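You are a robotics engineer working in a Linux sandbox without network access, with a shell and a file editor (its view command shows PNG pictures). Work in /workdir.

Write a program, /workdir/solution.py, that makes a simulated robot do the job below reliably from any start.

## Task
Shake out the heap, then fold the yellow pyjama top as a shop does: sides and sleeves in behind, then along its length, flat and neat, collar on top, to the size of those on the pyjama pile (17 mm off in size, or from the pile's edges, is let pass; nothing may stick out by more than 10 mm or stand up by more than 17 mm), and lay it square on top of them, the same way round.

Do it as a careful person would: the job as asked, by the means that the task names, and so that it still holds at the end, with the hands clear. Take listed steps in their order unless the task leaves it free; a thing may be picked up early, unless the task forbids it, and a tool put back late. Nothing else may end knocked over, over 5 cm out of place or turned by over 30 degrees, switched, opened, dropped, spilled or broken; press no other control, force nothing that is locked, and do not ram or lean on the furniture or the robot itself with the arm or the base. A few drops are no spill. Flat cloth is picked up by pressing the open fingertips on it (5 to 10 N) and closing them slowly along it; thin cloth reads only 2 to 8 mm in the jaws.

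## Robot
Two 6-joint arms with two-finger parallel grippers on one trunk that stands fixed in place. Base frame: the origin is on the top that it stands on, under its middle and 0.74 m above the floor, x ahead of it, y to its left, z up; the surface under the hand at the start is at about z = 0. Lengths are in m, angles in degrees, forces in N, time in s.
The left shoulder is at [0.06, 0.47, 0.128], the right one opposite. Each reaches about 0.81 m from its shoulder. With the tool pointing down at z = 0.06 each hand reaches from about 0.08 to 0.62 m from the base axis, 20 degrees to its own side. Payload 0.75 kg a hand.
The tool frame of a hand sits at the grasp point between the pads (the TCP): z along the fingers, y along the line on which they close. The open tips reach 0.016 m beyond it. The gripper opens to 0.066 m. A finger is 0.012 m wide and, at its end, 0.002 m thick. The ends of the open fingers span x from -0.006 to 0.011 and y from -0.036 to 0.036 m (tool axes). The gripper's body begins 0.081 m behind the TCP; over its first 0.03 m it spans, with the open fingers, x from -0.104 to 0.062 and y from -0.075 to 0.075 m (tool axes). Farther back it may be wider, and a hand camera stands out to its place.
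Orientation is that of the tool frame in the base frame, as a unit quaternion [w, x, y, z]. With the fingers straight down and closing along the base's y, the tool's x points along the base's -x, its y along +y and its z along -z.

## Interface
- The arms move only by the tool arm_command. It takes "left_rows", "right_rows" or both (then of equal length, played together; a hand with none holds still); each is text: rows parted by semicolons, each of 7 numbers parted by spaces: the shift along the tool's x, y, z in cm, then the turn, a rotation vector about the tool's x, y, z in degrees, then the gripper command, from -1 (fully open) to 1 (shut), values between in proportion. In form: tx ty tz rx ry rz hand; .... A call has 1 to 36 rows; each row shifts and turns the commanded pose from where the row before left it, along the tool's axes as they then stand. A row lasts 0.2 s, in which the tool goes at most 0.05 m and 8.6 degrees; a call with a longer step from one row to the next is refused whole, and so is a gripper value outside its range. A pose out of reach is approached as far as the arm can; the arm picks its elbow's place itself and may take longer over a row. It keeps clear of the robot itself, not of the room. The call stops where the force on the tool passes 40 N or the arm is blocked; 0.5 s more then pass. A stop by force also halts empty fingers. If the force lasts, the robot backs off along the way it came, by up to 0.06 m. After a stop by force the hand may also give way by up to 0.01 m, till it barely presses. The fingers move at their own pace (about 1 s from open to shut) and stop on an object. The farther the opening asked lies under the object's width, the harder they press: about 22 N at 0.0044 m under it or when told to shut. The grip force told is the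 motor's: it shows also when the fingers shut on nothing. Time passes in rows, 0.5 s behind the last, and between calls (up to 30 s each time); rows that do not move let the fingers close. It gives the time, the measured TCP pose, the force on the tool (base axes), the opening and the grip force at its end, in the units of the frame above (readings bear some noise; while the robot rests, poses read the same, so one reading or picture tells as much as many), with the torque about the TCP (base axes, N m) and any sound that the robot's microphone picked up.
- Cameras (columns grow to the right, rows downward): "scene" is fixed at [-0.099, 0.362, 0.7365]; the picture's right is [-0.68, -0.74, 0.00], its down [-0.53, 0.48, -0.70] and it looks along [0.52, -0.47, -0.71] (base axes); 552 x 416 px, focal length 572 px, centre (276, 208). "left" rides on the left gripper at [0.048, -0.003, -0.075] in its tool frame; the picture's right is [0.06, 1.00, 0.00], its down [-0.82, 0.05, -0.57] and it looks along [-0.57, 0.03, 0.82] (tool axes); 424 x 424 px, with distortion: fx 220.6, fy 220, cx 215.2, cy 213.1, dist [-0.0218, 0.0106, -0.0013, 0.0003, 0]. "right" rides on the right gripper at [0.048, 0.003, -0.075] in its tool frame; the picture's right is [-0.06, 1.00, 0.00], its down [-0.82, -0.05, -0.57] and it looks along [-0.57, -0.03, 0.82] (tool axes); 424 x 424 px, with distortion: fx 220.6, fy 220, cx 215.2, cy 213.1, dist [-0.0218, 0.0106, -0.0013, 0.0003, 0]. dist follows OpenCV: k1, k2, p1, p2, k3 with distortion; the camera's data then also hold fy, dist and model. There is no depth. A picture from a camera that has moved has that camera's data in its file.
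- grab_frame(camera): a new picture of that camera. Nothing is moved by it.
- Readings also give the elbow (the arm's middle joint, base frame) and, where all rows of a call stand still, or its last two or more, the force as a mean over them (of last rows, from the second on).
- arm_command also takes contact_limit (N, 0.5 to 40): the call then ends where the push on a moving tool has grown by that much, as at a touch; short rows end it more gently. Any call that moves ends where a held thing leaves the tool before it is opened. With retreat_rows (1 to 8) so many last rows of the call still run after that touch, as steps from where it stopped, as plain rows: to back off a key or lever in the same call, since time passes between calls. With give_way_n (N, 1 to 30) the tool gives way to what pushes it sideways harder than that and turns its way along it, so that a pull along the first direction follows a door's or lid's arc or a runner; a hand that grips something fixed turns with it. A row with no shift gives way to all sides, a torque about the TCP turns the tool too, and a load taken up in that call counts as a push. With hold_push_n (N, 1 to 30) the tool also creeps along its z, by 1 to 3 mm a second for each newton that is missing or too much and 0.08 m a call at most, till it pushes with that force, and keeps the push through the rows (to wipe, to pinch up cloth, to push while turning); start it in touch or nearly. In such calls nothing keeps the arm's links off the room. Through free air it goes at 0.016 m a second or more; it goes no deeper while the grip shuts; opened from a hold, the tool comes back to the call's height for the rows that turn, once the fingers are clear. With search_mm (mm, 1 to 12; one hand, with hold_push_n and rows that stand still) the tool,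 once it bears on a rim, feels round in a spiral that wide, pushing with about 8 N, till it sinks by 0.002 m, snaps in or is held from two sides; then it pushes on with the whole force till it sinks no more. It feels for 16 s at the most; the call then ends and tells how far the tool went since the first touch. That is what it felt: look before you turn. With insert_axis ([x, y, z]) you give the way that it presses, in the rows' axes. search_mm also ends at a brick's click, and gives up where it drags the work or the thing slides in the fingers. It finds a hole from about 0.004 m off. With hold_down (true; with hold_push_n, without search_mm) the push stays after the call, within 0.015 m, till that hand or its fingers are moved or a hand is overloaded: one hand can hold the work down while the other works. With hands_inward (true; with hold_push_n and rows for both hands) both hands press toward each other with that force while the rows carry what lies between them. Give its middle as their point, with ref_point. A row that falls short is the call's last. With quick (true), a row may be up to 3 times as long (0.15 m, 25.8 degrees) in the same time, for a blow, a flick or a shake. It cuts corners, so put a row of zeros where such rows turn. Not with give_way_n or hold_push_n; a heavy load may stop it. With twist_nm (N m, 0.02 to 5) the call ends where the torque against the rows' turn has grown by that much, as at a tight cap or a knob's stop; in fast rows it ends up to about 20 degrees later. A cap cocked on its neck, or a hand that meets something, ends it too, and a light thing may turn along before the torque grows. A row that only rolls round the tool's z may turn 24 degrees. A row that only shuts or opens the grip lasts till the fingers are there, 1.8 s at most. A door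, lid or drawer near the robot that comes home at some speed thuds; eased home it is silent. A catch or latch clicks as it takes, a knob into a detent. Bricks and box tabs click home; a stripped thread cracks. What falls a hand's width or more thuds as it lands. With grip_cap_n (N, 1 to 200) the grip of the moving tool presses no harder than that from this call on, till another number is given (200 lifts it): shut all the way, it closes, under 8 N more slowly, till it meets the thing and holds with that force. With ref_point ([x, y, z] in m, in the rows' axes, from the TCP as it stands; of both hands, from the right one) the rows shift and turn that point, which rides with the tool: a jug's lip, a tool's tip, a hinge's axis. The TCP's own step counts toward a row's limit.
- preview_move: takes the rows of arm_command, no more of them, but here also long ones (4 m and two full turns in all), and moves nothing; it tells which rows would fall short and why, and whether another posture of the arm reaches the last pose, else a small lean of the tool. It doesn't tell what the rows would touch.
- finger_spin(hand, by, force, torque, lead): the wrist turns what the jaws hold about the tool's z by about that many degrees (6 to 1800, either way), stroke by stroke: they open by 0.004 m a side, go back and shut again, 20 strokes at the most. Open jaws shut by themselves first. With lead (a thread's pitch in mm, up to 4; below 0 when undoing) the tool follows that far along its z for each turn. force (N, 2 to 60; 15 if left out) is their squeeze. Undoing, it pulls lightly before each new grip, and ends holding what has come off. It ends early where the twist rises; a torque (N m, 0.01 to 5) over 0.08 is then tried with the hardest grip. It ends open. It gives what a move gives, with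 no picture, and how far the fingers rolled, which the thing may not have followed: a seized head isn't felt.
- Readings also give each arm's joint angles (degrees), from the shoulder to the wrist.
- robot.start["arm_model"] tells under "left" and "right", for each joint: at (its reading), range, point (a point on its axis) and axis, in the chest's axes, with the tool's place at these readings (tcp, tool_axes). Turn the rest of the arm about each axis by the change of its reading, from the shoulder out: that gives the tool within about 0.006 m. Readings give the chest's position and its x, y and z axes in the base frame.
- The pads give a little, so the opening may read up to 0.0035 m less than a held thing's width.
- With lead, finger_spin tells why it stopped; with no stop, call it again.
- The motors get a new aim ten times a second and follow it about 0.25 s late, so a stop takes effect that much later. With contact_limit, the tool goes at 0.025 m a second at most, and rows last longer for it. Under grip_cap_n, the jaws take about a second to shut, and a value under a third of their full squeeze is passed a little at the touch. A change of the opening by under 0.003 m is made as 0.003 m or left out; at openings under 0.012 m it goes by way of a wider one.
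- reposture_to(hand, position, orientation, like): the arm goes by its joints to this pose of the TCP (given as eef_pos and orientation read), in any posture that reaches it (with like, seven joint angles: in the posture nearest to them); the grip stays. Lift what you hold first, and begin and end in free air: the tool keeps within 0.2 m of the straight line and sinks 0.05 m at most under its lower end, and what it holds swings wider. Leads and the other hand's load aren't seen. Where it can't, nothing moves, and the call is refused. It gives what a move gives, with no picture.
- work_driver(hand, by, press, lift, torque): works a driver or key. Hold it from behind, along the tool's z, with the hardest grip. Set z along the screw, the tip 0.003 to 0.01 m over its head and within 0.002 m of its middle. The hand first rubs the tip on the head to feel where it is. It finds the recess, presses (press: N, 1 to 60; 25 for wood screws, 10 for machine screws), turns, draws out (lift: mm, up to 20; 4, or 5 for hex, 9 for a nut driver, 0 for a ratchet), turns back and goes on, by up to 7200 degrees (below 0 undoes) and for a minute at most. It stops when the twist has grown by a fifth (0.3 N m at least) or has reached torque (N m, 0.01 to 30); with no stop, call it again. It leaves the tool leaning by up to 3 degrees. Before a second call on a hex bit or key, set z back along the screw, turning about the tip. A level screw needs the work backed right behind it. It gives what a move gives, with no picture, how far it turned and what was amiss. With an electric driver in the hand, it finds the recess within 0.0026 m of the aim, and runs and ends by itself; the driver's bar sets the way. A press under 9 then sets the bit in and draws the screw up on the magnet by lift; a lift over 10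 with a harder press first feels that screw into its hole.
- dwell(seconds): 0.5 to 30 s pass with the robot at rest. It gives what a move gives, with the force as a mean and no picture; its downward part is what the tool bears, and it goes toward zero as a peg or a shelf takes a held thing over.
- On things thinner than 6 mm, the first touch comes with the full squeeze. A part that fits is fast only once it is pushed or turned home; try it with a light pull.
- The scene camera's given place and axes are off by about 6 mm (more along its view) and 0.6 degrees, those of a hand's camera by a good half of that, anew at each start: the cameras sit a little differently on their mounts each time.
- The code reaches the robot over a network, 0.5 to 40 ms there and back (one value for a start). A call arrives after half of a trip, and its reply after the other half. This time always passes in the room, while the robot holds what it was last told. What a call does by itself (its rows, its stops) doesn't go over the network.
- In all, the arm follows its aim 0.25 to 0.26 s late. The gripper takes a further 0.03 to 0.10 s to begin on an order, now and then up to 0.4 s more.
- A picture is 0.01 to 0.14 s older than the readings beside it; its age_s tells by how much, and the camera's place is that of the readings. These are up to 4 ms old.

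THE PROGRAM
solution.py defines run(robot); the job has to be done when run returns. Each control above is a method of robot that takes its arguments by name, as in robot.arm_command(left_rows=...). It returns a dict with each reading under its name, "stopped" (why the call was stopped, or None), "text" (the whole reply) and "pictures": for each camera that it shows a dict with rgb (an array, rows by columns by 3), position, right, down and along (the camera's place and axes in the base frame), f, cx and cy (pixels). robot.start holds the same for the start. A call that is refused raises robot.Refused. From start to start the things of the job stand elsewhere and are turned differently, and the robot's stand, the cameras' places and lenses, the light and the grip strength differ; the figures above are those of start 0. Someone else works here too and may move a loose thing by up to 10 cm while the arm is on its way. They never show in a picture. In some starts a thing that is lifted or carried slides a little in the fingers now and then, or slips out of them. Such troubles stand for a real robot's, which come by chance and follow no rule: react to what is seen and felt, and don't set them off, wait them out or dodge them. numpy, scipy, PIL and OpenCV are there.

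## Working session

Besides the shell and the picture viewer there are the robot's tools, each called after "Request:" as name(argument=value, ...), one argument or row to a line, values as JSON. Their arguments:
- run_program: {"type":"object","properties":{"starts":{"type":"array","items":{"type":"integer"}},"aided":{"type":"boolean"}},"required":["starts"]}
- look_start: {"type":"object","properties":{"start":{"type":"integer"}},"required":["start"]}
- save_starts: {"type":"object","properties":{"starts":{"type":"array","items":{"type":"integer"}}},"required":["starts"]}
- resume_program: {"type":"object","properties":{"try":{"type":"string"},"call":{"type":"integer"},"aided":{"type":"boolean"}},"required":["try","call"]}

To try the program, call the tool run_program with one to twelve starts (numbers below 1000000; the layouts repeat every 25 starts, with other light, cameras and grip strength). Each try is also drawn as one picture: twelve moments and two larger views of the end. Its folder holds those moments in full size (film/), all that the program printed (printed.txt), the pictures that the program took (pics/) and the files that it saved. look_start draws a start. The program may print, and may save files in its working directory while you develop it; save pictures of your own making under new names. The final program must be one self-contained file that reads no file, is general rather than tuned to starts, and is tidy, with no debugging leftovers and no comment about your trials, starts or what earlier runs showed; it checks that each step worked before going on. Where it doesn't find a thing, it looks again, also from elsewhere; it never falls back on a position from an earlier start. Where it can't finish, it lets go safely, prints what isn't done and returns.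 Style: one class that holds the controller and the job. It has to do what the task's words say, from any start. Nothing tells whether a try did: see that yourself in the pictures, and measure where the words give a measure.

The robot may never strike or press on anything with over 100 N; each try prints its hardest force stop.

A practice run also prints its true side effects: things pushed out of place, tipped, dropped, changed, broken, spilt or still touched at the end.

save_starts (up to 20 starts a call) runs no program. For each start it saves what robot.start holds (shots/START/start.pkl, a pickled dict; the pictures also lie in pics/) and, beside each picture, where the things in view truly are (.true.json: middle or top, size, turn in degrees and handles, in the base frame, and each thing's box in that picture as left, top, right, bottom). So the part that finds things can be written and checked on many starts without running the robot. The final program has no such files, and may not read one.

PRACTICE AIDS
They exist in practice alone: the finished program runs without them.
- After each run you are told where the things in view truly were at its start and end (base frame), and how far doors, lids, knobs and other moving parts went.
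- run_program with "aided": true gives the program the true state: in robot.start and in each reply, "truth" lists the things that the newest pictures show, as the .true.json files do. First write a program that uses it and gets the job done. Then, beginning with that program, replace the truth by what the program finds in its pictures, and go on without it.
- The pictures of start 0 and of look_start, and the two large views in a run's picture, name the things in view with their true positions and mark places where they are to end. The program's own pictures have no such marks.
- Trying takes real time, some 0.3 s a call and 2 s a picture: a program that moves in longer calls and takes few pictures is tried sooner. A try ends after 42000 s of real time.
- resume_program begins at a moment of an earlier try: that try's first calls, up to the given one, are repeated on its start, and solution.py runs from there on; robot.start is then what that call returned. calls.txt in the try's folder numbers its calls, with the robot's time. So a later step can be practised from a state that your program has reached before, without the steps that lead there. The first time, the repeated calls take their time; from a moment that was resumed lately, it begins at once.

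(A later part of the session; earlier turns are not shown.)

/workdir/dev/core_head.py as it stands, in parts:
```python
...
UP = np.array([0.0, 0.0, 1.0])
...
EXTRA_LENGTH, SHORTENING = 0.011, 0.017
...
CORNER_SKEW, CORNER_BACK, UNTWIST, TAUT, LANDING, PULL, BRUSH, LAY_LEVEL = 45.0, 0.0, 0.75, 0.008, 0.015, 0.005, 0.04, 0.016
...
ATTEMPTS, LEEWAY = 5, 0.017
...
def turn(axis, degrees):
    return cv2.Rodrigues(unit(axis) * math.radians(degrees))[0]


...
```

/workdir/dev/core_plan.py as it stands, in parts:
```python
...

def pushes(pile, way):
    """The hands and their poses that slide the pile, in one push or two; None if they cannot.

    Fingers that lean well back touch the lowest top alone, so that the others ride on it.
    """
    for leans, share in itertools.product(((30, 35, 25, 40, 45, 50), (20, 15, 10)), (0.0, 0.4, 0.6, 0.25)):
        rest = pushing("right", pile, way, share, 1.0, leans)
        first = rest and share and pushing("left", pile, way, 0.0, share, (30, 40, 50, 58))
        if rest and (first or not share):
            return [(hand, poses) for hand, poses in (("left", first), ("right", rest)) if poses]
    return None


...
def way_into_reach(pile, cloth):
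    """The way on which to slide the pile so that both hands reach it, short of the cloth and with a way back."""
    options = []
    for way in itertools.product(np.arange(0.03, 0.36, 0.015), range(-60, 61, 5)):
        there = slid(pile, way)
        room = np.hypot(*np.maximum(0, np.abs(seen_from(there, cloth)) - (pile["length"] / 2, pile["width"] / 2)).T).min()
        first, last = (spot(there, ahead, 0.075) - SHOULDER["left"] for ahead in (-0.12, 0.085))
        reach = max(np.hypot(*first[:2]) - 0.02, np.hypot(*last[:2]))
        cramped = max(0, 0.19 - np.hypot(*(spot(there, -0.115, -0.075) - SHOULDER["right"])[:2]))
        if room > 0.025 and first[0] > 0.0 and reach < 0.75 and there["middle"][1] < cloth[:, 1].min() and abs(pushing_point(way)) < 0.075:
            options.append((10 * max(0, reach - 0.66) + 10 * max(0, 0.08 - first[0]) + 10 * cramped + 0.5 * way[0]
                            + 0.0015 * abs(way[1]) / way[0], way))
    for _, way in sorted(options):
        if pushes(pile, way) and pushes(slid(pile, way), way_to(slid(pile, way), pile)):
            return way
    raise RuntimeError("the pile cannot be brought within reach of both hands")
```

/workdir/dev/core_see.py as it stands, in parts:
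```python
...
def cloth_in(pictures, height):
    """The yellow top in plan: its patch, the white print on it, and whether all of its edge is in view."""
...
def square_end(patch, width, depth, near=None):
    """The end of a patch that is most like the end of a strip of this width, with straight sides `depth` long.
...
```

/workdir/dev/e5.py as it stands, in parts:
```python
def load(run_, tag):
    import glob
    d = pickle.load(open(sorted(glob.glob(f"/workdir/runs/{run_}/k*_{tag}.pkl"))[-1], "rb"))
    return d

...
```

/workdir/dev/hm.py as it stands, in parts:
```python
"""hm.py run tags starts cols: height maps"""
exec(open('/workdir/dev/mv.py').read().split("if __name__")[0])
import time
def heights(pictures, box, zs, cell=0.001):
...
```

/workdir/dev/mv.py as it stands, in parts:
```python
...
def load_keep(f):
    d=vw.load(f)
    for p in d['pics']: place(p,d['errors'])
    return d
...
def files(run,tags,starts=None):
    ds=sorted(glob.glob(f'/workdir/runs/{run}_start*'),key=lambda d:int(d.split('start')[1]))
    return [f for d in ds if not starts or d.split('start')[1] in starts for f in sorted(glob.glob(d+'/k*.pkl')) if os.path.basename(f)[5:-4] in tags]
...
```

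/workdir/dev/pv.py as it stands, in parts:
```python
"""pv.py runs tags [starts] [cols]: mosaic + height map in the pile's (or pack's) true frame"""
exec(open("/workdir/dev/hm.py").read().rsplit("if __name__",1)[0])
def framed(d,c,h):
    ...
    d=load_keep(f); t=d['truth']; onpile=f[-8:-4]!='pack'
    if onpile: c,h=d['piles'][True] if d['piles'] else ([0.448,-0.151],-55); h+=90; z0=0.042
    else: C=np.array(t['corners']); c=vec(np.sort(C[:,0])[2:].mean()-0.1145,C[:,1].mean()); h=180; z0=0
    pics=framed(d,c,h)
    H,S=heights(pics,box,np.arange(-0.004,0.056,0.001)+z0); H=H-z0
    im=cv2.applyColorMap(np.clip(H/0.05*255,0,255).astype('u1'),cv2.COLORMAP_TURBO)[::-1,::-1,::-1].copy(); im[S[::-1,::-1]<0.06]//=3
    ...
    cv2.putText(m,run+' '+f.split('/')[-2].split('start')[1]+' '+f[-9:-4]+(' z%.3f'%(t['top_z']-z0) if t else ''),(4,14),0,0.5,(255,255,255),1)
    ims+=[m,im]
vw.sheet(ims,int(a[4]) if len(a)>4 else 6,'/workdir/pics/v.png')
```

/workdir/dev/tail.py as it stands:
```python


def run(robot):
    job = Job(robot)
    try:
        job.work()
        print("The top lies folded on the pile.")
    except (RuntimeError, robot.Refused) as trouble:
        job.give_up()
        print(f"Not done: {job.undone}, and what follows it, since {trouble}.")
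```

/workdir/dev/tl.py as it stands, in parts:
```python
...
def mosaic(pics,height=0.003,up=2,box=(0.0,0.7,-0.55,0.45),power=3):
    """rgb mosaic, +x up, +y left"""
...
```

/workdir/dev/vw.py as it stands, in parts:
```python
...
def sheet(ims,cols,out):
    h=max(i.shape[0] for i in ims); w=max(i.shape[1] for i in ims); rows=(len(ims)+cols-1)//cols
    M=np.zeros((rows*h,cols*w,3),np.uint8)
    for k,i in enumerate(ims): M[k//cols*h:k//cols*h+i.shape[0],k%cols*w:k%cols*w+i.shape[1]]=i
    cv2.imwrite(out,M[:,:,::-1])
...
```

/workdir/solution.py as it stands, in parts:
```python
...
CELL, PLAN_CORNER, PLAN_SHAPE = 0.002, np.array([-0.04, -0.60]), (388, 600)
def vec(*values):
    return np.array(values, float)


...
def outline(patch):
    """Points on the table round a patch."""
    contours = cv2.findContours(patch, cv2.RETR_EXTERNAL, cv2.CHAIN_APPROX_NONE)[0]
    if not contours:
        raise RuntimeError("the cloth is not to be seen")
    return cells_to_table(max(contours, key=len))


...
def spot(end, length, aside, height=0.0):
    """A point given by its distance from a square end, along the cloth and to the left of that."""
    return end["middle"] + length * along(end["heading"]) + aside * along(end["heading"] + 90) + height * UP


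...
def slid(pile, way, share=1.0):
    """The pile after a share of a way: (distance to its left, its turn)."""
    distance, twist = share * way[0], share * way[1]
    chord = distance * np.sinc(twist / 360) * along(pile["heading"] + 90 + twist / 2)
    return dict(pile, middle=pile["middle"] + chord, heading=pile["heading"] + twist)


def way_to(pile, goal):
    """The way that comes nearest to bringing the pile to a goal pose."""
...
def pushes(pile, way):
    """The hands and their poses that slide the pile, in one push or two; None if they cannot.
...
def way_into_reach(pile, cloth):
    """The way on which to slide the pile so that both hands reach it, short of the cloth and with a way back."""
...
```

```bash
cd /workdir/dev; cat > /tmp/t5.py <<'E'
import sys,os,time,json
exec(open('/workdir/solution.py').read())
lean=lambda ps:ps and [(h[0],round(math.degrees(math.acos(-p[0][1][2,2])))) for h,p in ps]
for n,x,y,h in json.load(open('/workdir/dev/piles.json'))[int(sys.argv[1])::2]:
    home=dict(middle=vec(x,y,0),heading=h,length=0.229,width=0.189)
    yc=min(0.062,max(0.045,max(spot(home,a,0.09)[1] for a in (-0.11,0.09))+0.29))
    patch=np.zeros(PLAN_SHAPE,'u1'); patch[int((0.11+.04)/CELL):int((0.352+.04)/CELL),int((yc-.097+.6)/CELL):int((yc+.097+.6)/CELL)]=1
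    w=way_into_reach(home,outline(patch)[::5]); th=slid(home,w)
    print(n,(x,y,h),np.round(w,2),th['middle'][:2].round(2),th['heading'],lean(pushes(home,w)),lean(pushes(th,way_to(th,home))))
E
python3 /tmp/t5.py 0 > /tmp/a.txt & python3 /tmp/t5.py 1 > /tmp/b.txt; wait; cat /tmp/a.txt /tmp/b.txt | sort -n
```

```text
0 (0.374, -0.37, 2) [ 0.19 10.  ] [ 0.35 -0.18] 12.0 [('r', 30)] [('r', 30)]
1 (0.317, -0.428, 15) [ 0.22 -5.  ] [ 0.27 -0.21] 10.0 [('r', 30)] [('r', 30)]
2 (0.385, -0.43, 21) [0.22 0.  ] [ 0.3  -0.22] 21.0 [('r', 30)] [('r', 30)]
3 (0.266, -0.358, 31) [  0.18 -20.  ] [ 0.2  -0.19] 11.0 [('r', 10)] [('r', 30)]
4 (0.457, -0.412, -27) [ 0.29 60.  ] [ 0.44 -0.14] 33.0 [('r', 30)] [('r', 20)]
5 (0.359, -0.411, 13) [0.22 0.  ] [ 0.31 -0.19] 13.0 [('r', 30)] [('r', 30)]
6 (0.373, -0.425, 0) [ 0.24 15.  ] [ 0.34 -0.19] 15.0 [('r', 30)] [('r', 30)]
7 (0.347, -0.354, 29) [ 0.15 -5.  ] [ 0.28 -0.22] 24.0 [('r', 30)] [('r', 30)]
8 (0.44, -0.411, 1) [ 0.24 25.  ] [ 0.38 -0.18] 26.0 [('r', 30)] [('r', 30)]
9 (0.285, -0.353, -2) [0.16 5.  ] [ 0.28 -0.19] 3.0 [('r', 30)] [('r', 30)]
10 (0.398, -0.376, 15) [0.19 0.  ] [ 0.35 -0.19] 15.0 [('r', 30)] [('r', 30)]
11 (0.462, -0.45, 3) [ 0.29 25.  ] [ 0.39 -0.18] 28.0 [('r', 30)] [('r', 30)]
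12 (0.358, -0.369, -15) [ 0.19 30.  ] [ 0.36 -0.18] 15.0 [('r', 30)] [('r', 25)]
13 (0.468, -0.336, 32) [0.18 0.  ] [ 0.37 -0.18] 32.0 [('r', 30)] [('r', 30)]
14 (0.287, -0.399, 20) [  0.21 -25.  ] [ 0.26 -0.19] -5.0 [('r', 10)] [('r', 30)]
15 (0.39, -0.343, -14) [ 0.19 30.  ] [ 0.39 -0.15] 16.0 [('r', 30)] [('l', 40), ('r', 25)]
16 (0.382, -0.382, -16) [ 0.21 35.  ] [ 0.38 -0.18] 19.0 [('r', 30)] [('r', 25)]
17 (0.294, -0.362, -13) [ 0.18 20.  ] [ 0.3  -0.18] 7.0 [('r', 30)] [('r', 30)]
18 (0.442, -0.394, -12) [ 0.24 40.  ] [ 0.41 -0.16] 28.0 [('r', 30)] [('r', 30)]
19 (0.421, -0.375, -17) [ 0.21 45.  ] [ 0.4  -0.17] 28.0 [('r', 30)] [('r', 25)]
20 (0.455, -0.344, -28) [ 0.22 60.  ] [ 0.45 -0.13] 32.0 [('r', 30)] [('r', 10)]
21 (0.451, -0.42, 34) [  0.26 -10.  ] [ 0.33 -0.2 ] 24.0 [('r', 30)] [('r', 30)]
22 (0.453, -0.348, -7) [ 0.19 35.  ] [ 0.42 -0.16] 28.0 [('r', 30)] [('r', 30)]
23 (0.455, -0.416, -23) [ 0.29 50.  ] [ 0.45 -0.14] 27.0 [('r', 30)] [('r', 10)]
24 (0.406, -0.387, 19) [0.21 0.  ] [ 0.34 -0.19] 19.0 [('r', 30)] [('r', 30)]
```

```bash
cd /workdir/dev; sed -i 's/((30, 35, 25, 40, 45, 50), (20, 15, 10))/((30, 35, 25, 40, 45, 50), (20, 15, 10), (5, 0))/' core_plan.py
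python3 - <<'E'
s=open('core_plan.py').read()
s=s.replace('''def pushes(pile, way):''','''def pushes(pile, way, tiers=3):''').replace("(20, 15, 10), (5, 0)), (0.0","(20, 15, 10), (5, 0))[:tiers], (0.0").replace("if pushes(pile, way) and pushes(slid(pile, way), way_to(slid(pile, way), pile)):","if pushes(pile, way, 2) and pushes(slid(pile, way), way_to(slid(pile, way), pile), 2):")
open('core_plan.py','w').write(s)
E
cat > v7.py <<'E'


def variant(s):
    order = [0, 2, 3, 4, 5, 7, 8, 11, 14, 15, 20, 23]
    k = order.index(s % 25) if s % 25 in order else s % 12
    skew, back = ((45.0, 0.0), (65.0, 0.012), (35.0, -0.006))[k % 3]
    return dict(ATTEMPTS=2, LEEWAY=0.022, CORNER_SKEW=skew, CORNER_BACK=back, EXTRA_LENGTH=(0.006, 0.015)[k // 3 % 2], UNTWIST=(0.75, 1.0)[k // 6])
E
./mk devrun.py v7.py; REDO=1 ./fk
```

```text
26:
```

Request:
run_program(
  starts=[25,27,28,29,30,32,33,36,39,40,45,48],
  aided=true,
)

```text
start 25: the program ran to its end; ended at 1000 s after 766 calls; force stops 0; side effects: none; picture: runs/025_start25/film.png
truly, at the start (base frame, m): yellow pyjama top middle [0.288, 0.057, 0.032], its own corners (two of the hem, then the upper outer ends) [[0.209, 0.053, 0.001], [0.281, 0.062, 0.001], [0.337, -0.041, 0.001], [0.233, 0.134, 0.001]], the middle of its top edge [0.372, 0.035, 0.005], 20% lying open; folded pyjama top middle [0.374, -0.37, 0.031], turned -88.0 degrees; folded pyjama top middle [0.384, -0.365, 0.01], turned -91.0 degrees
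truly, at the end (base frame, m): yellow pyjama top middle [0.376, -0.394, 0.054], its own corners (two of the hem, then the upper outer ends) [[0.469, -0.378, 0.054], [0.46, -0.448, 0.051], [0.379, -0.35, 0.052], [0.375, -0.43, 0.047]], the middle of its top edge [0.478, -0.397, 0.048], 28% lying open; folded pyjama top middle [0.388, -0.398, 0.031], turned -93.0 degrees; folded pyjama top middle [0.401, -0.4, 0.01], turned -93.0 degrees
While laying the top on the pile, the top has not come to lie square on the pile: shaking it out anew.
failed the top has not come to lie square on the pile
25 real 7108

start 27: the program ran to its end; ended at 987 s after 766 calls; force stops 0; side effects: none; picture: runs/025_start27/film.png
truly, at the start (base frame, m): yellow pyjama top middle [0.282, 0.039, 0.032], its own corners (two of the hem, then the upper outer ends) [[0.361, 0.043, 0.001], [0.289, 0.034, 0.001], [0.233, 0.137, 0.001], [0.337, -0.038, 0.001]], the middle of its top edge [0.198, 0.061, 0.005], 20% lying open; folded pyjama top middle [0.385, -0.43, 0.031], turned -69.0 degrees; folded pyjama top middle [0.393, -0.422, 0.01], turned -71.0 degrees
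truly, at the end (base frame, m): yellow pyjama top middle [0.393, -0.453, 0.055], its own corners (two of the hem, then the upper outer ends) [[0.483, -0.416, 0.053], [0.479, -0.492, 0.057], [0.38, -0.4, 0.06], [0.397, -0.5, 0.046]], the middle of its top edge [0.486, -0.412, 0.07], 26% lying open; folded pyjama top middle [0.403, -0.457, 0.031], turned -79.0 degrees; folded pyjama top middle [0.416, -0.446, 0.01], turned -80.0 degrees
While laying the top on the pile, the top has not come to lie square on the pile: shaking it out anew.
failed the top has not come to lie square on the pile
27 real 6109

start 28: the program ran to its end; ended at 705 s after 624 calls; force stops 1, the hardest at 45 N; side effects: none; picture: runs/025_start28/film.png
truly, at the start (base frame, m): yellow pyjama top middle [0.288, 0.057, 0.032], its own corners (two of the hem, then the upper outer ends) [[0.209, 0.053, 0.001], [0.281, 0.062, 0.001], [0.337, -0.041, 0.001], [0.233, 0.134, 0.001]], the middle of its top edge [0.372, 0.035, 0.005], 20% lying open; folded pyjama top middle [0.266, -0.358, 0.031], turned -59.0 degrees; folded pyjama top middle [0.271, -0.353, 0.01], turned -61.0 degrees
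truly, at the end (base frame, m): yellow pyjama top middle [0.368, 0.099, 0.006], its own corners (two of the hem, then the upper outer ends) [[0.408, -0.108, 0.002], [0.19, -0.069, 0.022], [0.183, 0.251, 0.007], [0.437, 0.143, 0.001]], the middle of its top edge [0.432, 0.282, 0.003], 85% lying open; folded pyjama top middle [0.273, -0.365, 0.031], turned -63.0 degrees; folded pyjama top middle [0.283, -0.367, 0.01], turned -64.0 degrees
While laying the top on the pile, the top has not come to lie square on the pile: shaking it out anew.
While laying the top flat, the cloth lies where the hands cannot pinch it.
While laying the top flat, the cloth lies where the hands cannot pinch it.
While laying the top flat, the cloth lies where the hands cannot pinch it.
While laying the top flat, the cloth lies where the hands cannot pinch it.
While laying the top flat, the cloth lies where the hands cannot pinch it.
While laying the top flat, the cloth lies where the hands cannot pinch it.
failed the top does not come to lie flat
28 real 5030

start 29: the program ran to its end; ended at 727 s after 620 calls; force stops 0; side effects: none; picture: runs/025_start29/film.png
truly, at the start (base frame, m): yellow pyjama top middle [0.288, 0.057, 0.032], its own corners (two of the hem, then the upper outer ends) [[0.209, 0.053, 0.001], [0.281, 0.062, 0.001], [0.337, -0.041, 0.001], [0.233, 0.134, 0.001]], the middle of its top edge [0.372, 0.035, 0.005], 20% lying open; folded pyjama top middle [0.457, -0.412, 0.031], turned -117.0 degrees; folded pyjama top middle [0.466, -0.408, 0.01], turned -119.0 degrees
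truly, at the end (base frame, m): yellow pyjama top middle [0.378, 0.08, 0.004], its own corners (two of the hem, then the upper outer ends) [[0.452, -0.179, 0.005], [0.212, -0.074, 0.015], [0.196, 0.246, 0.015], [0.44, 0.114, 0.001]], the middle of its top edge [0.444, 0.261, 0.002], 87% lying open; folded pyjama top middle [0.453, -0.414, 0.031], turned -121.0 degrees; folded pyjama top middle [0.46, -0.416, 0.01], turned -121.0 degrees
While laying the top on the pile, the top has not come to lie square on the pile: shaking it out anew.
While laying the top flat, the cloth has slipped or caught.
While laying the top flat, the cloth lies where the hands cannot pinch it.
While laying the top flat, the cloth lies where the hands cannot pinch it.
While laying the top flat, the cloth lies where the hands cannot pinch it.
While laying the top flat, the cloth lies where the hands cannot pinch it.
While laying the top flat, the cloth lies where the hands cannot pinch it.
While laying the top flat, the cloth lies where the hands cannot pinch it.
While laying the top flat, the cloth lies where the hands cannot pinch it.
failed the top does not come to lie flat
29 real 5386

start 30: the program ran to its end; ended at 832 s after 645 calls; force stops 0; side effects: none; picture: runs/025_start30/film.png
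truly, at the start (base frame, m): yellow pyjama top middle [0.282, 0.039, 0.032], its own corners (two of the hem, then the upper outer ends) [[0.361, 0.044, 0.001], [0.289, 0.035, 0.001], [0.233, 0.137, 0.001], [0.337, -0.038, 0.001]], the middle of its top edge [0.198, 0.061, 0.005], 20% lying open; folded pyjama top middle [0.359, -0.411, 0.031], turned -77.0 degrees; folded pyjama top middle [0.369, -0.398, 0.01], turned -80.0 degrees
truly, at the end (base frame, m): yellow pyjama top middle [0.353, -0.436, 0.058], its own corners (two of the hem, then the upper outer ends) [[0.416, -0.404, 0.051], [0.407, -0.474, 0.057], [0.338, -0.416, 0.057], [0.321, -0.479, 0.05]], the middle of its top edge [0.431, -0.432, 0.091], 24% lying open; folded pyjama top middle [0.373, -0.438, 0.031], turned -85.0 degrees; folded pyjama top middle [0.387, -0.431, 0.01], turned -86.0 degrees
While laying the top on the pile, the top has not come to lie square on the pile: shaking it out anew.
failed the top has not come to lie square on the pile
30 real 5663

start 32: the program ran to its end; ended at 901 s after 671 calls; force stops 0; side effects: none; picture: runs/025_start32/film.png
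truly, at the start (base frame, m): yellow pyjama top middle [0.288, 0.057, 0.032], its own corners (two of the hem, then the upper outer ends) [[0.209, 0.053, 0.001], [0.281, 0.062, 0.001], [0.337, -0.041, 0.001], [0.233, 0.134, 0.001]], the middle of its top edge [0.372, 0.035, 0.005], 20% lying open; folded pyjama top middle [0.347, -0.354, 0.031], turned -61.0 degrees; folded pyjama top middle [0.353, -0.349, 0.01], turned -64.0 degrees
truly, at the end (base frame, m): yellow pyjama top middle [0.346, -0.374, 0.057], its own corners (two of the hem, then the upper outer ends) [[0.404, -0.313, 0.065], [0.437, -0.37, 0.045], [0.322, -0.336, 0.071], [0.357, -0.414, 0.047]], the middle of its top edge [0.425, -0.317, 0.043], 25% lying open; folded pyjama top middle [0.358, -0.362, 0.031], turned -65.0 degrees; folded pyjama top middle [0.367, -0.359, 0.01], turned -65.0 degrees
While laying the top on the pile, the top has not come to lie square on the pile: shaking it out anew.
done
32 real 5926

start 33: the program ran to its end; ended at 696 s after 586 calls; force stops 0; side effects: none; picture: runs/025_start33/film.png
truly, at the start (base frame, m): yellow pyjama top middle [0.282, 0.039, 0.032], its own corners (two of the hem, then the upper outer ends) [[0.361, 0.044, 0.001], [0.289, 0.035, 0.001], [0.233, 0.137, 0.001], [0.337, -0.038, 0.001]], the middle of its top edge [0.198, 0.061, 0.005], 20% lying open; folded pyjama top middle [0.44, -0.411, 0.031], turned -89.0 degrees; folded pyjama top middle [0.45, -0.408, 0.01], turned -92.0 degrees
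truly, at the end (base frame, m): yellow pyjama top middle [0.373, 0.105, 0.006], its own corners (two of the hem, then the upper outer ends) [[0.429, -0.109, 0.002], [0.207, -0.072, 0.02], [0.195, 0.251, 0.025], [0.424, 0.141, 0.001]], the middle of its top edge [0.425, 0.29, 0.002], 84% lying open; folded pyjama top middle [0.447, -0.425, 0.031], turned -94.0 degrees; folded pyjama top middle [0.459, -0.428, 0.01], turned -94.0 degrees
While laying the top on the pile, the top has not come to lie square on the pile: shaking it out anew.
While laying the top flat, the cloth lies where the hands cannot pinch it.
While laying the top flat, the cloth lies where the hands cannot pinch it.
While laying the top flat, the cloth lies where the hands cannot pinch it.
While laying the top flat, the cloth lies where the hands cannot pinch it.
While laying the top flat, the cloth lies where the hands cannot pinch it.
While laying the top flat, the cloth lies where the hands cannot pinch it.
failed the top does not come to lie flat
33 real 4953

start 36: the program ran to its end; ended at 1002 s after 744 calls; force stops 19, the hardest at 57 N; side effects: pj pile was pushed out of place; picture: runs/025_start36/film.png
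truly, at the start (base frame, m): yellow pyjama top middle [0.282, 0.039, 0.032], its own corners (two of the hem, then the upper outer ends) [[0.361, 0.044, 0.001], [0.289, 0.035, 0.001], [0.233, 0.137, 0.001], [0.337, -0.038, 0.001]], the middle of its top edge [0.198, 0.061, 0.005], 20% lying open; folded pyjama top middle [0.462, -0.45, 0.031], turned -87.0 degrees; folded pyjama top middle [0.473, -0.445, 0.01], turned -90.0 degrees
truly, at the end (base frame, m): yellow pyjama top middle [0.359, 0.082, 0.005], its own corners (two of the hem, then the upper outer ends) [[0.451, 0.334, 0.004], [0.169, 0.252, 0.014], [0.198, -0.075, 0.027], [0.436, 0.055, 0.005]], the middle of its top edge [0.412, -0.107, 0.002], 88% lying open; folded pyjama top middle [0.427, -0.339, 0.031], turned -97.0 degrees; folded pyjama top middle [0.437, -0.343, 0.01], turned -88.0 degrees
While laying the top on the pile, the top has not come to lie square on the pile: shaking it out anew.
While laying the top flat, the fingers get no hold on the cloth.
While laying the top flat, the fingers get no hold on the cloth.
While laying the top flat, the fingers get no hold on the cloth.
While laying the top flat, the fingers get no hold on the cloth.
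While laying the top flat, the fingers get no hold on the cloth.
While laying the top flat, the fingers get no hold on the cloth.
While laying the top flat, the fingers get no hold on the cloth.
While laying the top flat, the fingers get no hold on the cloth.
failed the top does not come to lie flat
36 real 8000

start 39: the program ran to its end; ended at 666 s after 592 calls; force stops 0; side effects: none; picture: runs/025_start39/film.png
truly, at the start (base frame, m): yellow pyjama top middle [0.288, 0.057, 0.032], its own corners (two of the hem, then the upper outer ends) [[0.209, 0.053, 0.001], [0.281, 0.062, 0.001], [0.337, -0.041, 0.001], [0.233, 0.134, 0.001]], the middle of its top edge [0.372, 0.035, 0.005], 20% lying open; folded pyjama top middle [0.287, -0.399, 0.031], turned -70.0 degrees; folded pyjama top middle [0.295, -0.39, 0.01], turned -72.0 degrees
truly, at the end (base frame, m): yellow pyjama top middle [0.338, 0.032, 0.009], its own corners (two of the hem, then the upper outer ends) [[0.455, 0.241, 0.002], [0.204, 0.192, 0.014], [0.226, -0.005, 0.001], [0.543, 0.041, 0.005]], the middle of its top edge [0.385, -0.089, 0.012], 69% lying open; folded pyjama top middle [0.294, -0.407, 0.031], turned -74.0 degrees; folded pyjama top middle [0.305, -0.403, 0.01], turned -74.0 degrees
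While folding the top, the fingers get no hold on the cloth.
While laying the top on the pile, the top has not come to lie square on the pile: shaking it out anew.
While laying the top flat, the cloth lies where the hands cannot pinch it.
While laying the top flat, the cloth lies where the hands cannot pinch it.
While laying the top flat, the cloth lies where the hands cannot pinch it.
While laying the top flat, the cloth lies where the hands cannot pinch it.
While laying the top flat, the cloth lies where the hands cannot pinch it.
While laying the top flat, the cloth lies where the hands cannot pinch it.
While laying the top flat, the cloth lies where the hands cannot pinch it.
While laying the top flat, the cloth lies where the hands cannot pinch it.
While laying the top flat, the cloth lies where the hands cannot pinch it.
failed the top does not come to lie flat
39 real 4712

start 40: the program ran to its end; ended at 901 s after 724 calls; force stops 0; side effects: none; picture: runs/025_start40/film.png
truly, at the start (base frame, m): yellow pyjama top middle [0.288, 0.057, 0.032], its own corners (two of the hem, then the upper outer ends) [[0.209, 0.053, 0.001], [0.281, 0.062, 0.001], [0.337, -0.041, 0.001], [0.233, 0.134, 0.001]], the middle of its top edge [0.372, 0.035, 0.005], 20% lying open; folded pyjama top middle [0.39, -0.343, 0.031], turned -104.0 degrees; folded pyjama top middle [0.4, -0.343, 0.01], turned -106.0 degrees
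truly, at the end (base frame, m): yellow pyjama top middle [0.327, 0.054, 0.006], its own corners (two of the hem, then the upper outer ends) [[0.54, 0.211, 0.006], [0.556, -0.091, 0.002], [0.22, -0.144, 0.003], [0.187, 0.205, 0.023]], the middle of its top edge [0.128, 0.047, 0.002], 88% lying open; folded pyjama top middle [0.399, -0.353, 0.031], turned -105.0 degrees; folded pyjama top middle [0.408, -0.358, 0.01], turned -107.0 degrees
While laying the top on the pile, the top has not come to lie square on the pile: shaking it out anew.
While laying the top flat, the hands would meet.
failed the top does not come to lie flat
40 real 6155

start 45: the program ran to its end; ended at 745 s after 635 calls; force stops 0; side effects: none; picture: runs/025_start45/film.png
truly, at the start (base frame, m): yellow pyjama top middle [0.282, 0.039, 0.032], its own corners (two of the hem, then the upper outer ends) [[0.361, 0.043, 0.001], [0.289, 0.034, 0.001], [0.233, 0.137, 0.001], [0.337, -0.038, 0.001]], the middle of its top edge [0.198, 0.061, 0.005], 20% lying open; folded pyjama top middle [0.455, -0.344, 0.031], turned -118.0 degrees; folded pyjama top middle [0.464, -0.34, 0.01], turned -121.0 degrees
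truly, at the end (base frame, m): yellow pyjama top middle [0.335, 0.058, 0.009], its own corners (two of the hem, then the upper outer ends) [[0.287, 0.249, 0.002], [0.364, 0.225, 0.002], [0.538, 0.056, 0.009], [0.231, -0.098, 0.012]], the middle of its top edge [0.344, -0.103, 0.002], 69% lying open; folded pyjama top middle [0.455, -0.344, 0.031], turned -118.0 degrees; folded pyjama top middle [0.464, -0.34, 0.01], turned -121.0 degrees
While folding the top, the sides have not come to lie straight: shaking it out anew.
failed the top does not come to lie flat
45 real 5400

start 48: the program ran to its end; ended at 570 s after 416 calls; force stops 0; side effects: none; picture: runs/025_start48/film.png
truly, at the start (base frame, m): yellow pyjama top middle [0.282, 0.039, 0.032], its own corners (two of the hem, then the upper outer ends) [[0.361, 0.044, 0.001], [0.289, 0.035, 0.001], [0.233, 0.137, 0.001], [0.337, -0.038, 0.001]], the middle of its top edge [0.198, 0.061, 0.005], 20% lying open; folded pyjama top middle [0.455, -0.416, 0.031], turned -113.0 degrees; folded pyjama top middle [0.464, -0.411, 0.01], turned -116.0 degrees
truly, at the end (base frame, m): yellow pyjama top middle [0.425, -0.416, 0.055], its own corners (two of the hem, then the upper outer ends) [[0.508, -0.433, 0.057], [0.488, -0.478, 0.05], [0.437, -0.37, 0.064], [0.402, -0.464, 0.05]], the middle of its top edge [0.515, -0.437, 0.048], 26% lying open; folded pyjama top middle [0.453, -0.422, 0.031], turned -116.0 degrees; folded pyjama top middle [0.46, -0.422, 0.01], turned -117.0 degrees
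done
48 real 3897
```

```bash
cd /workdir; python3 - <<'E'
s=open('dev/pv.py').read()
s=s.replace("if onpile: c,h=d['piles'][True] if d['piles'] else ([0.448,-0.151],-55); h+=90; z0=0.042","if onpile: c,h=d['piles'][True] if d['piles'] else (d['pile']['middle'],d['pile']['heading']-90); h+=90; z0=0.042")
s=s.replace("else: C=np.array(t['corners']); c=vec(np.sort(C[:,0])[2:].mean()-0.1145,C[:,1].mean()); h=180; z0=0","else: e=square_end(cloth_in(d['pics'],0.014)['patch'],0.19,0.17,180); c=spot(e,0.1145,0); h=e['heading']; z0=0")
s=s.replace("ims+=[m,im]","ims+=[m,im] if not os.environ.get('NOH') else [m]").replace("H,S=heights(pics,box,np.arange(-0.004,0.056,0.001)+z0); H=H-z0","H,S=heights(pics,box,np.arange(-0.004,0.056,0.001 if not os.environ.get('NOH') else 0.1)+z0); H=H-z0")
open('dev/pv.py','w').write(s)
E
NOH=1 python3 dev/pv.py 025 laid all 5; for s in 25 27 28 29 30 32 33 36 39 40 45 48; do echo "$s $(head -1 runs/025_start$s/log.txt | grep -o "SKEW.*" | tr -d "'A-Z_:}") $(grep -h "OVERHANGS" runs/025_start$s/log.txt | cut -d']' -f2 | sed 's/OVERHANGS//' | paste -sd' ')"; done
```

```text
25  45.0,  0.0,  0.006,  0.75   [-0.0103 -0.0045  0.0189  0.0108   [-0.0045 -0.0149  0.0203  0.0127
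27  65.0,  0.012,  0.006,  0.75   [-0.0103 -0.0116  0.0199  0.0133   [-0.0139 -0.019   0.017   0.0138
28  35.0,  -0.006,  0.006,  0.75   [-0.0075 -0.0167  0.0207  0.0064
29  45.0,  0.0,  0.015,  0.75   [-0.0318  0.0063  0.0101  0.0102
30  65.0,  0.012,  0.015,  0.75   [-0.0058 -0.0148  0.0209  0.0098   [-0.0261 -0.0168  0.0241  0.0139
32  35.0,  -0.006,  0.015,  0.75   [-0.0119 -0.0184  0.0208  0.0033   [-0.0037 -0.0124  0.0028  0.0184
33  45.0,  0.0,  0.006,  1.0   [-0.0006 -0.0172  0.0247  0.0097
36  65.0,  0.012,  0.006,  1.0   [ 0.0109 -0.0239  0.0186  0.037 
39  35.0,  -0.006,  0.006,  1.0   [-0.0088 -0.0129  0.0252 -0.004 
40  45.0,  0.0,  0.015,  1.0   [-0.0052 -0.0174  0.0214  0.0296
45  65.0,  0.012,  0.015,  1.0 
48  35.0,  -0.006,  0.015,  1.0   [-0.0151  0.0055  0.0027  0.017 
```

View /workdir/pics/v.png

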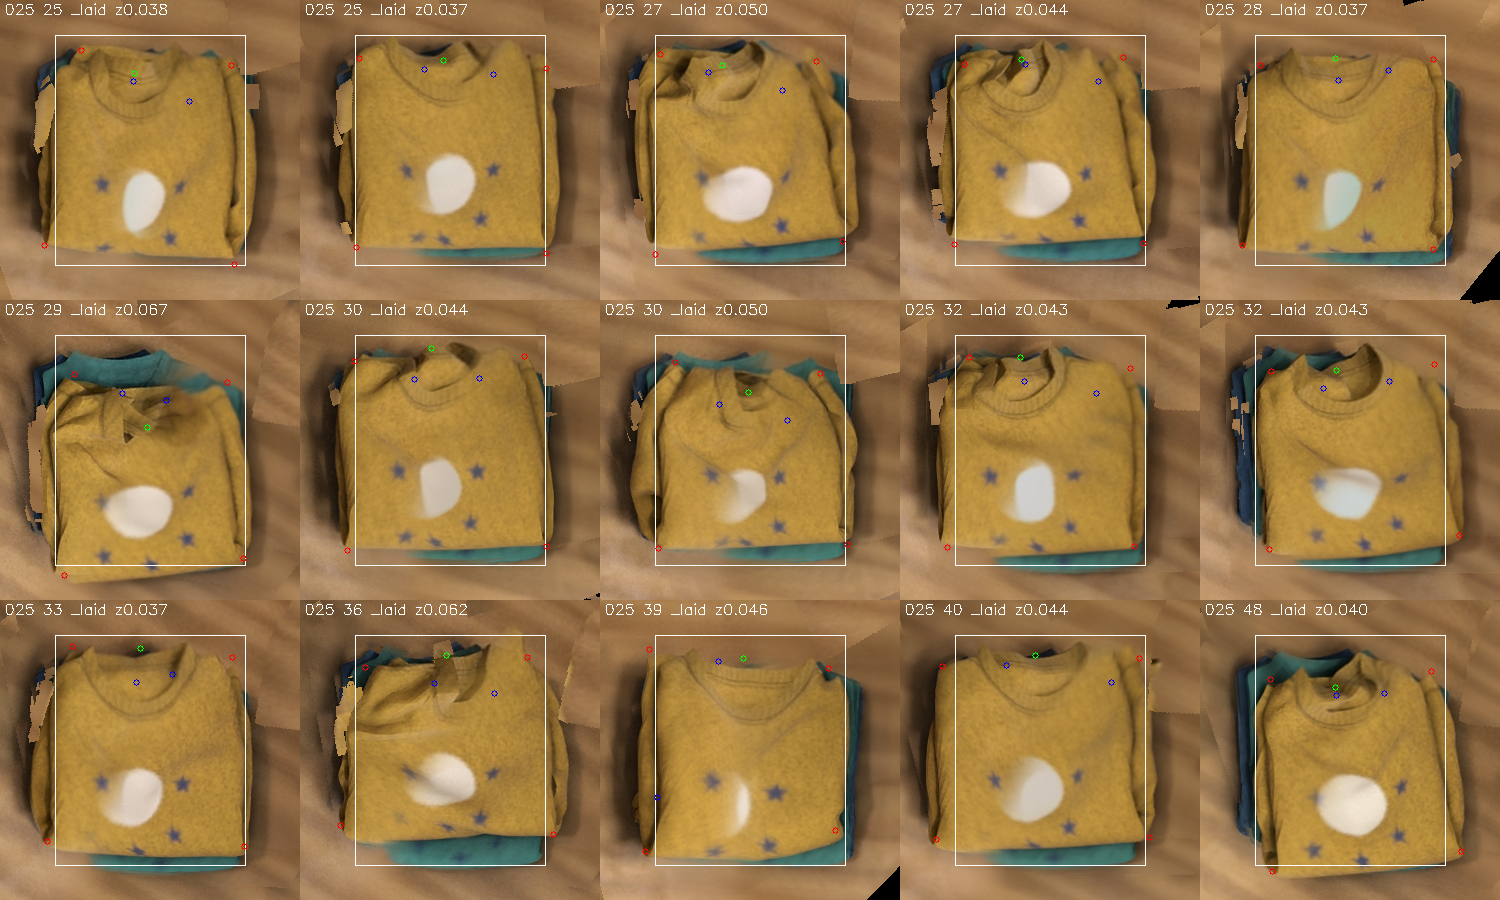

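```bash
cd /workdir; cat > /tmp/tri.py <<'E'
"""strip, pack, laid side by side"""
exec(open("/workdir/dev/hm.py").read().rsplit("if __name__",1)[0])
def framed(d,c,h):
    R=turn(UP,-h); out=[]
    for p in d['pics']:
        q=dict(p); q['place']=R@(p['place']-vec(*c[:2],0)); q['view']=R@p['view']; out.append(q)
    return out
run=sys.argv[1]; ims=[]
for s in sys.argv[2].split(','):
    fs=files(run,['strip','pack','laid'],[s]); tags=[os.path.basename(f)[5:-4] for f in fs]
    for k,t in enumerate(tags):
        if t!='laid' or (tags[:k].count('laid') and not os.environ.get('ALL')): continue
        st=load_keep(fs[max(i for i in range(k) if tags[i]=='strip')]); pk=load_keep(fs[k-1]); ld=load_keep(fs[k])
        e=square_end(cloth_in(st['pics'],0.009)['patch'],0.19,0.3,180)
        a=mosaic(framed(st,spot(e,0.22,0),e['heading']),0.012,2,(-0.25,0.25,-0.125,0.125),power=5)
        cv2.rectangle(a,(125-95,0),(125+95,499),(255,255,255),1)
        e=square_end(cloth_in(pk['pics'],0.014)['patch'],0.19,0.17,180)
        b=mosaic(framed(pk,spot(e,0.12,0),e['heading']),0.018,2,(-0.125,0.125,-0.125,0.125),power=5)
        c,h=ld['piles'][True] if ld['piles'] else (ld['pile']['middle'],ld['pile']['heading']-90)
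        c=mosaic(framed(ld,c,h+90),0.056,2,(-0.125,0.125,-0.125,0.125),power=5)
        for m in (b,c): cv2.rectangle(m,(125-95,125-115),(125+95,125+115),(255,255,255),1)
        im=np.hstack([a[:500,:250],np.vstack([b[:250,:250],c[:250,:250]])]); cv2.putText(im,s,(4,14),0,0.5,(255,255,255),1); ims.append(im)
vw.sheet(ims,3,'/workdir/pics/v.png')
E
cp /tmp/tri.py dev/tri.py; python3 dev/tri.py 025 25,28,33,39,40,48
```

```text
(no output)
```

View /workdir/pics/v.png

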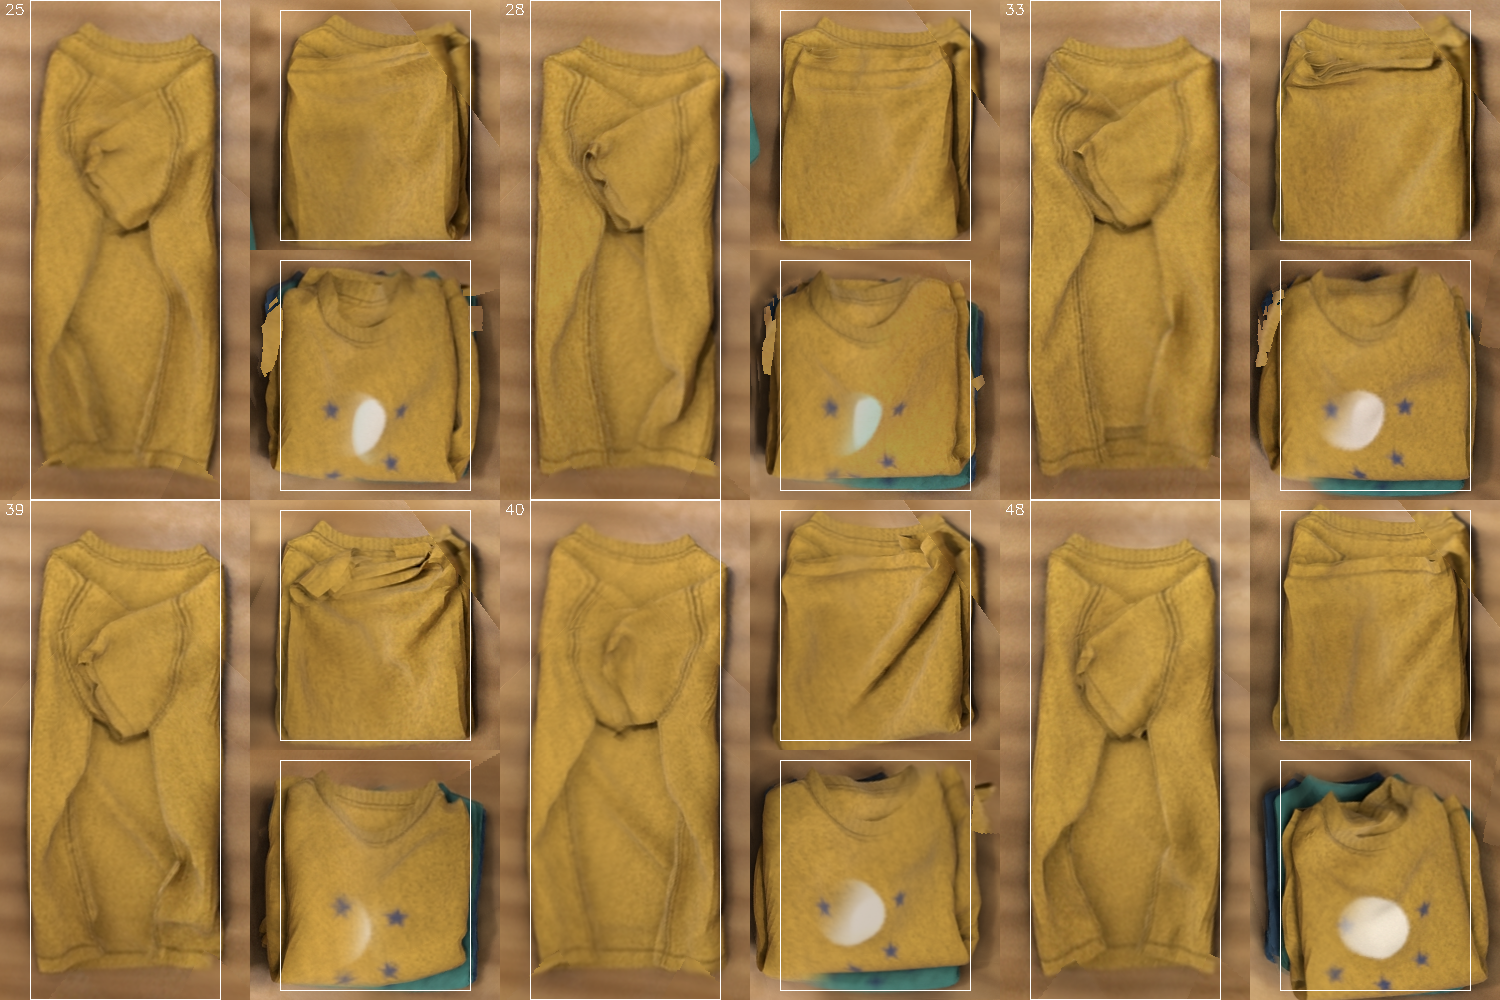

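```bash
cd /workdir; cat dev/gv.py dev/sv.py; ls runs/025_start33 | head -40; python3 - <<'E'
import sys; sys.path.insert(0,'/workdir/dev')
import vw,glob,cv2,numpy as np
ims=[]
for s in (33,40):
    fs=sorted(glob.glob(f'/workdir/runs/025_start{s}/k*_g_lay_o.pkl'))[:3]
    for f in fs:
        d=vw.load(f)
        ims.append(cv2.resize(d['pics'][0]['rgb'],(500,377),interpolation=cv2.INTER_CUBIC))
vw.sheet(ims,3,'/workdir/pics/v.png')
E
```

```text
"""gv.py run tags starts cams cols scale: raw pictures"""
exec(open('/workdir/dev/mv.py').read().split("if __name__")[0])
a=sys.argv; ims=[]
for f in files(a[1],a[2].split(','),None if a[3]=='all' else a[3].split(',')):
    for p in vw.load(f)['pics']:
        if p['camera'][0] in a[4]:
            im=p['rgb']; im=np.clip(im*min(1.8,200/np.percentile(im,97)),0,255).astype('u1')
            if p['down'][2]>0.3 or (p['camera']!='scene' and p['down'][2]>-0.3): im=im[::-1,::-1]
            im=cv2.resize(im,None,fx=float(a[6]),fy=float(a[6]),interpolation=cv2.INTER_AREA)
            cv2.putText(im,f.split('/')[-2].split('start')[1]+' '+os.path.basename(f)[1:-4]+' '+p['camera'][0],(3,14),0,0.45,(255,255,255),1); ims.append(im)
vw.sheet(ims,int(a[5]),'/workdir/pics/v.png')
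"""sv.py runs tags cols scale [crop]: raw pictures of resumed runs"""
exec(open('/workdir/dev/mv.py').read().split("if __name__")[0])
a=sys.argv; ims=[]
for run in a[1].split(','):
  for f in files(run,a[2].split(',')):
    for p in vw.load(f)['pics']:
        im=p['rgb']; im=np.clip(im*min(1.8,200/np.percentile(im,97)),0,255).astype('u1')
        if p['camera']!='scene':
            if 'g_s' in f: im=im[70:250,110:330]
            im=im[::-1,::-1]
        w=int(a[4]); im=cv2.resize(im,(w,int(w*0.82)),interpolation=cv2.INTER_CUBIC if im.shape[1]<w else cv2.INTER_AREA)
        cv2.putText(im,run+' '+os.path.basename(f)[1:-4]+' '+p['camera'][0],(3,14),0,0.45,(255,255,255),1); ims.append(im)
vw.sheet(ims,int(a[3]),'/workdir/pics/v.png')
calls.txt
film
film.png
k001_pile.pkl
k002_heap.pkl
k003_heap.pkl
k004_top.pkl
k005_top.pkl
k006_top.pkl
k007_sides.pkl
k008_sides.pkl
k009_sides.pkl
k010_sides.pkl
k011_strip.pkl
k012_pack.pkl
k013_pile.pkl
k014_pile.pkl
k015_pack.pkl
k016_g_lay_o.pkl
k017_g_lay_o.pkl
k018_g_lay_o.pkl
k019_laid.pkl
k020_g_mishap.pkl
k021_tangle.pkl
k022_tangle.pkl
k023_g_shake.pkl
k024_g_shake.pkl
k025_g_shake.pkl
k026_g_shake.pkl
k027_pile.pkl
k028_top.pkl
k029_g_shake.pkl
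k030_g_shake.pkl
k031_g_shake.pkl
k032_g_shake.pkl
k033_top.pkl
k034_g_shake.pkl
k035_g_shake.pkl
k036_g_shake.pkl
k037_g_shake.pkl
```

View /workdir/pics/v.png

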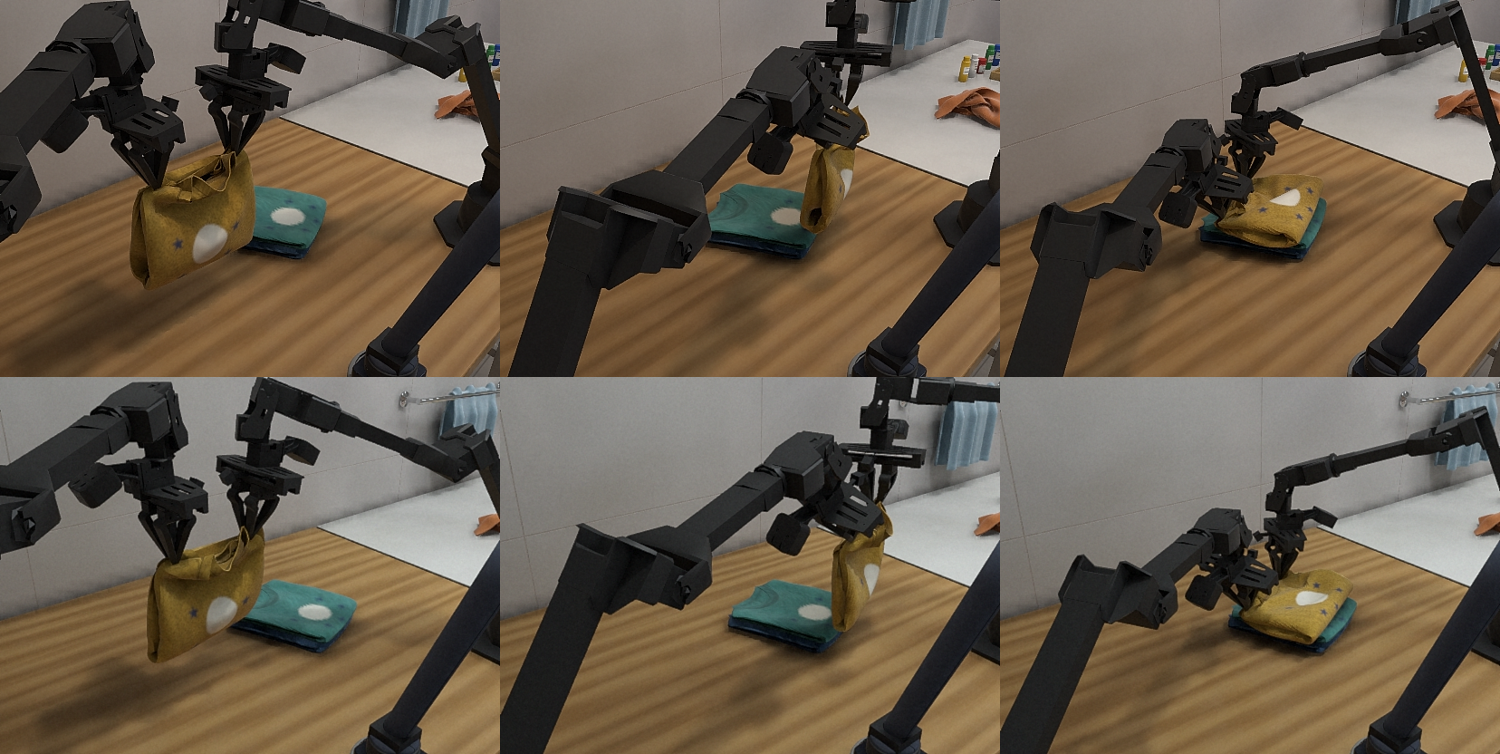

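```bash
cd /workdir; python3 - <<'E'
import sys; sys.path.insert(0,'/workdir/dev')
import vw,glob,cv2,numpy as np
ims=[]
for s in (33,40):
    d=vw.load(sorted(glob.glob(f'/workdir/runs/025_start{s}/k*_laid.pkl'))[0])
    for p in d['pics'][:4]:
        im=p['rgb'][::-1,::-1][110:424,40:384]; im=np.clip(im*min(1.8,220/np.percentile(im,98)),0,255).astype('u1')
        ims.append(cv2.resize(im,(400,365),interpolation=cv2.INTER_CUBIC))
vw.sheet(ims,4,'/workdir/pics/v.png')
E
cp pics/v.png pics/w.png; python3 dev/pv.py 025 laid 25,28,33,40,48 6
```

```text
(no output)
```

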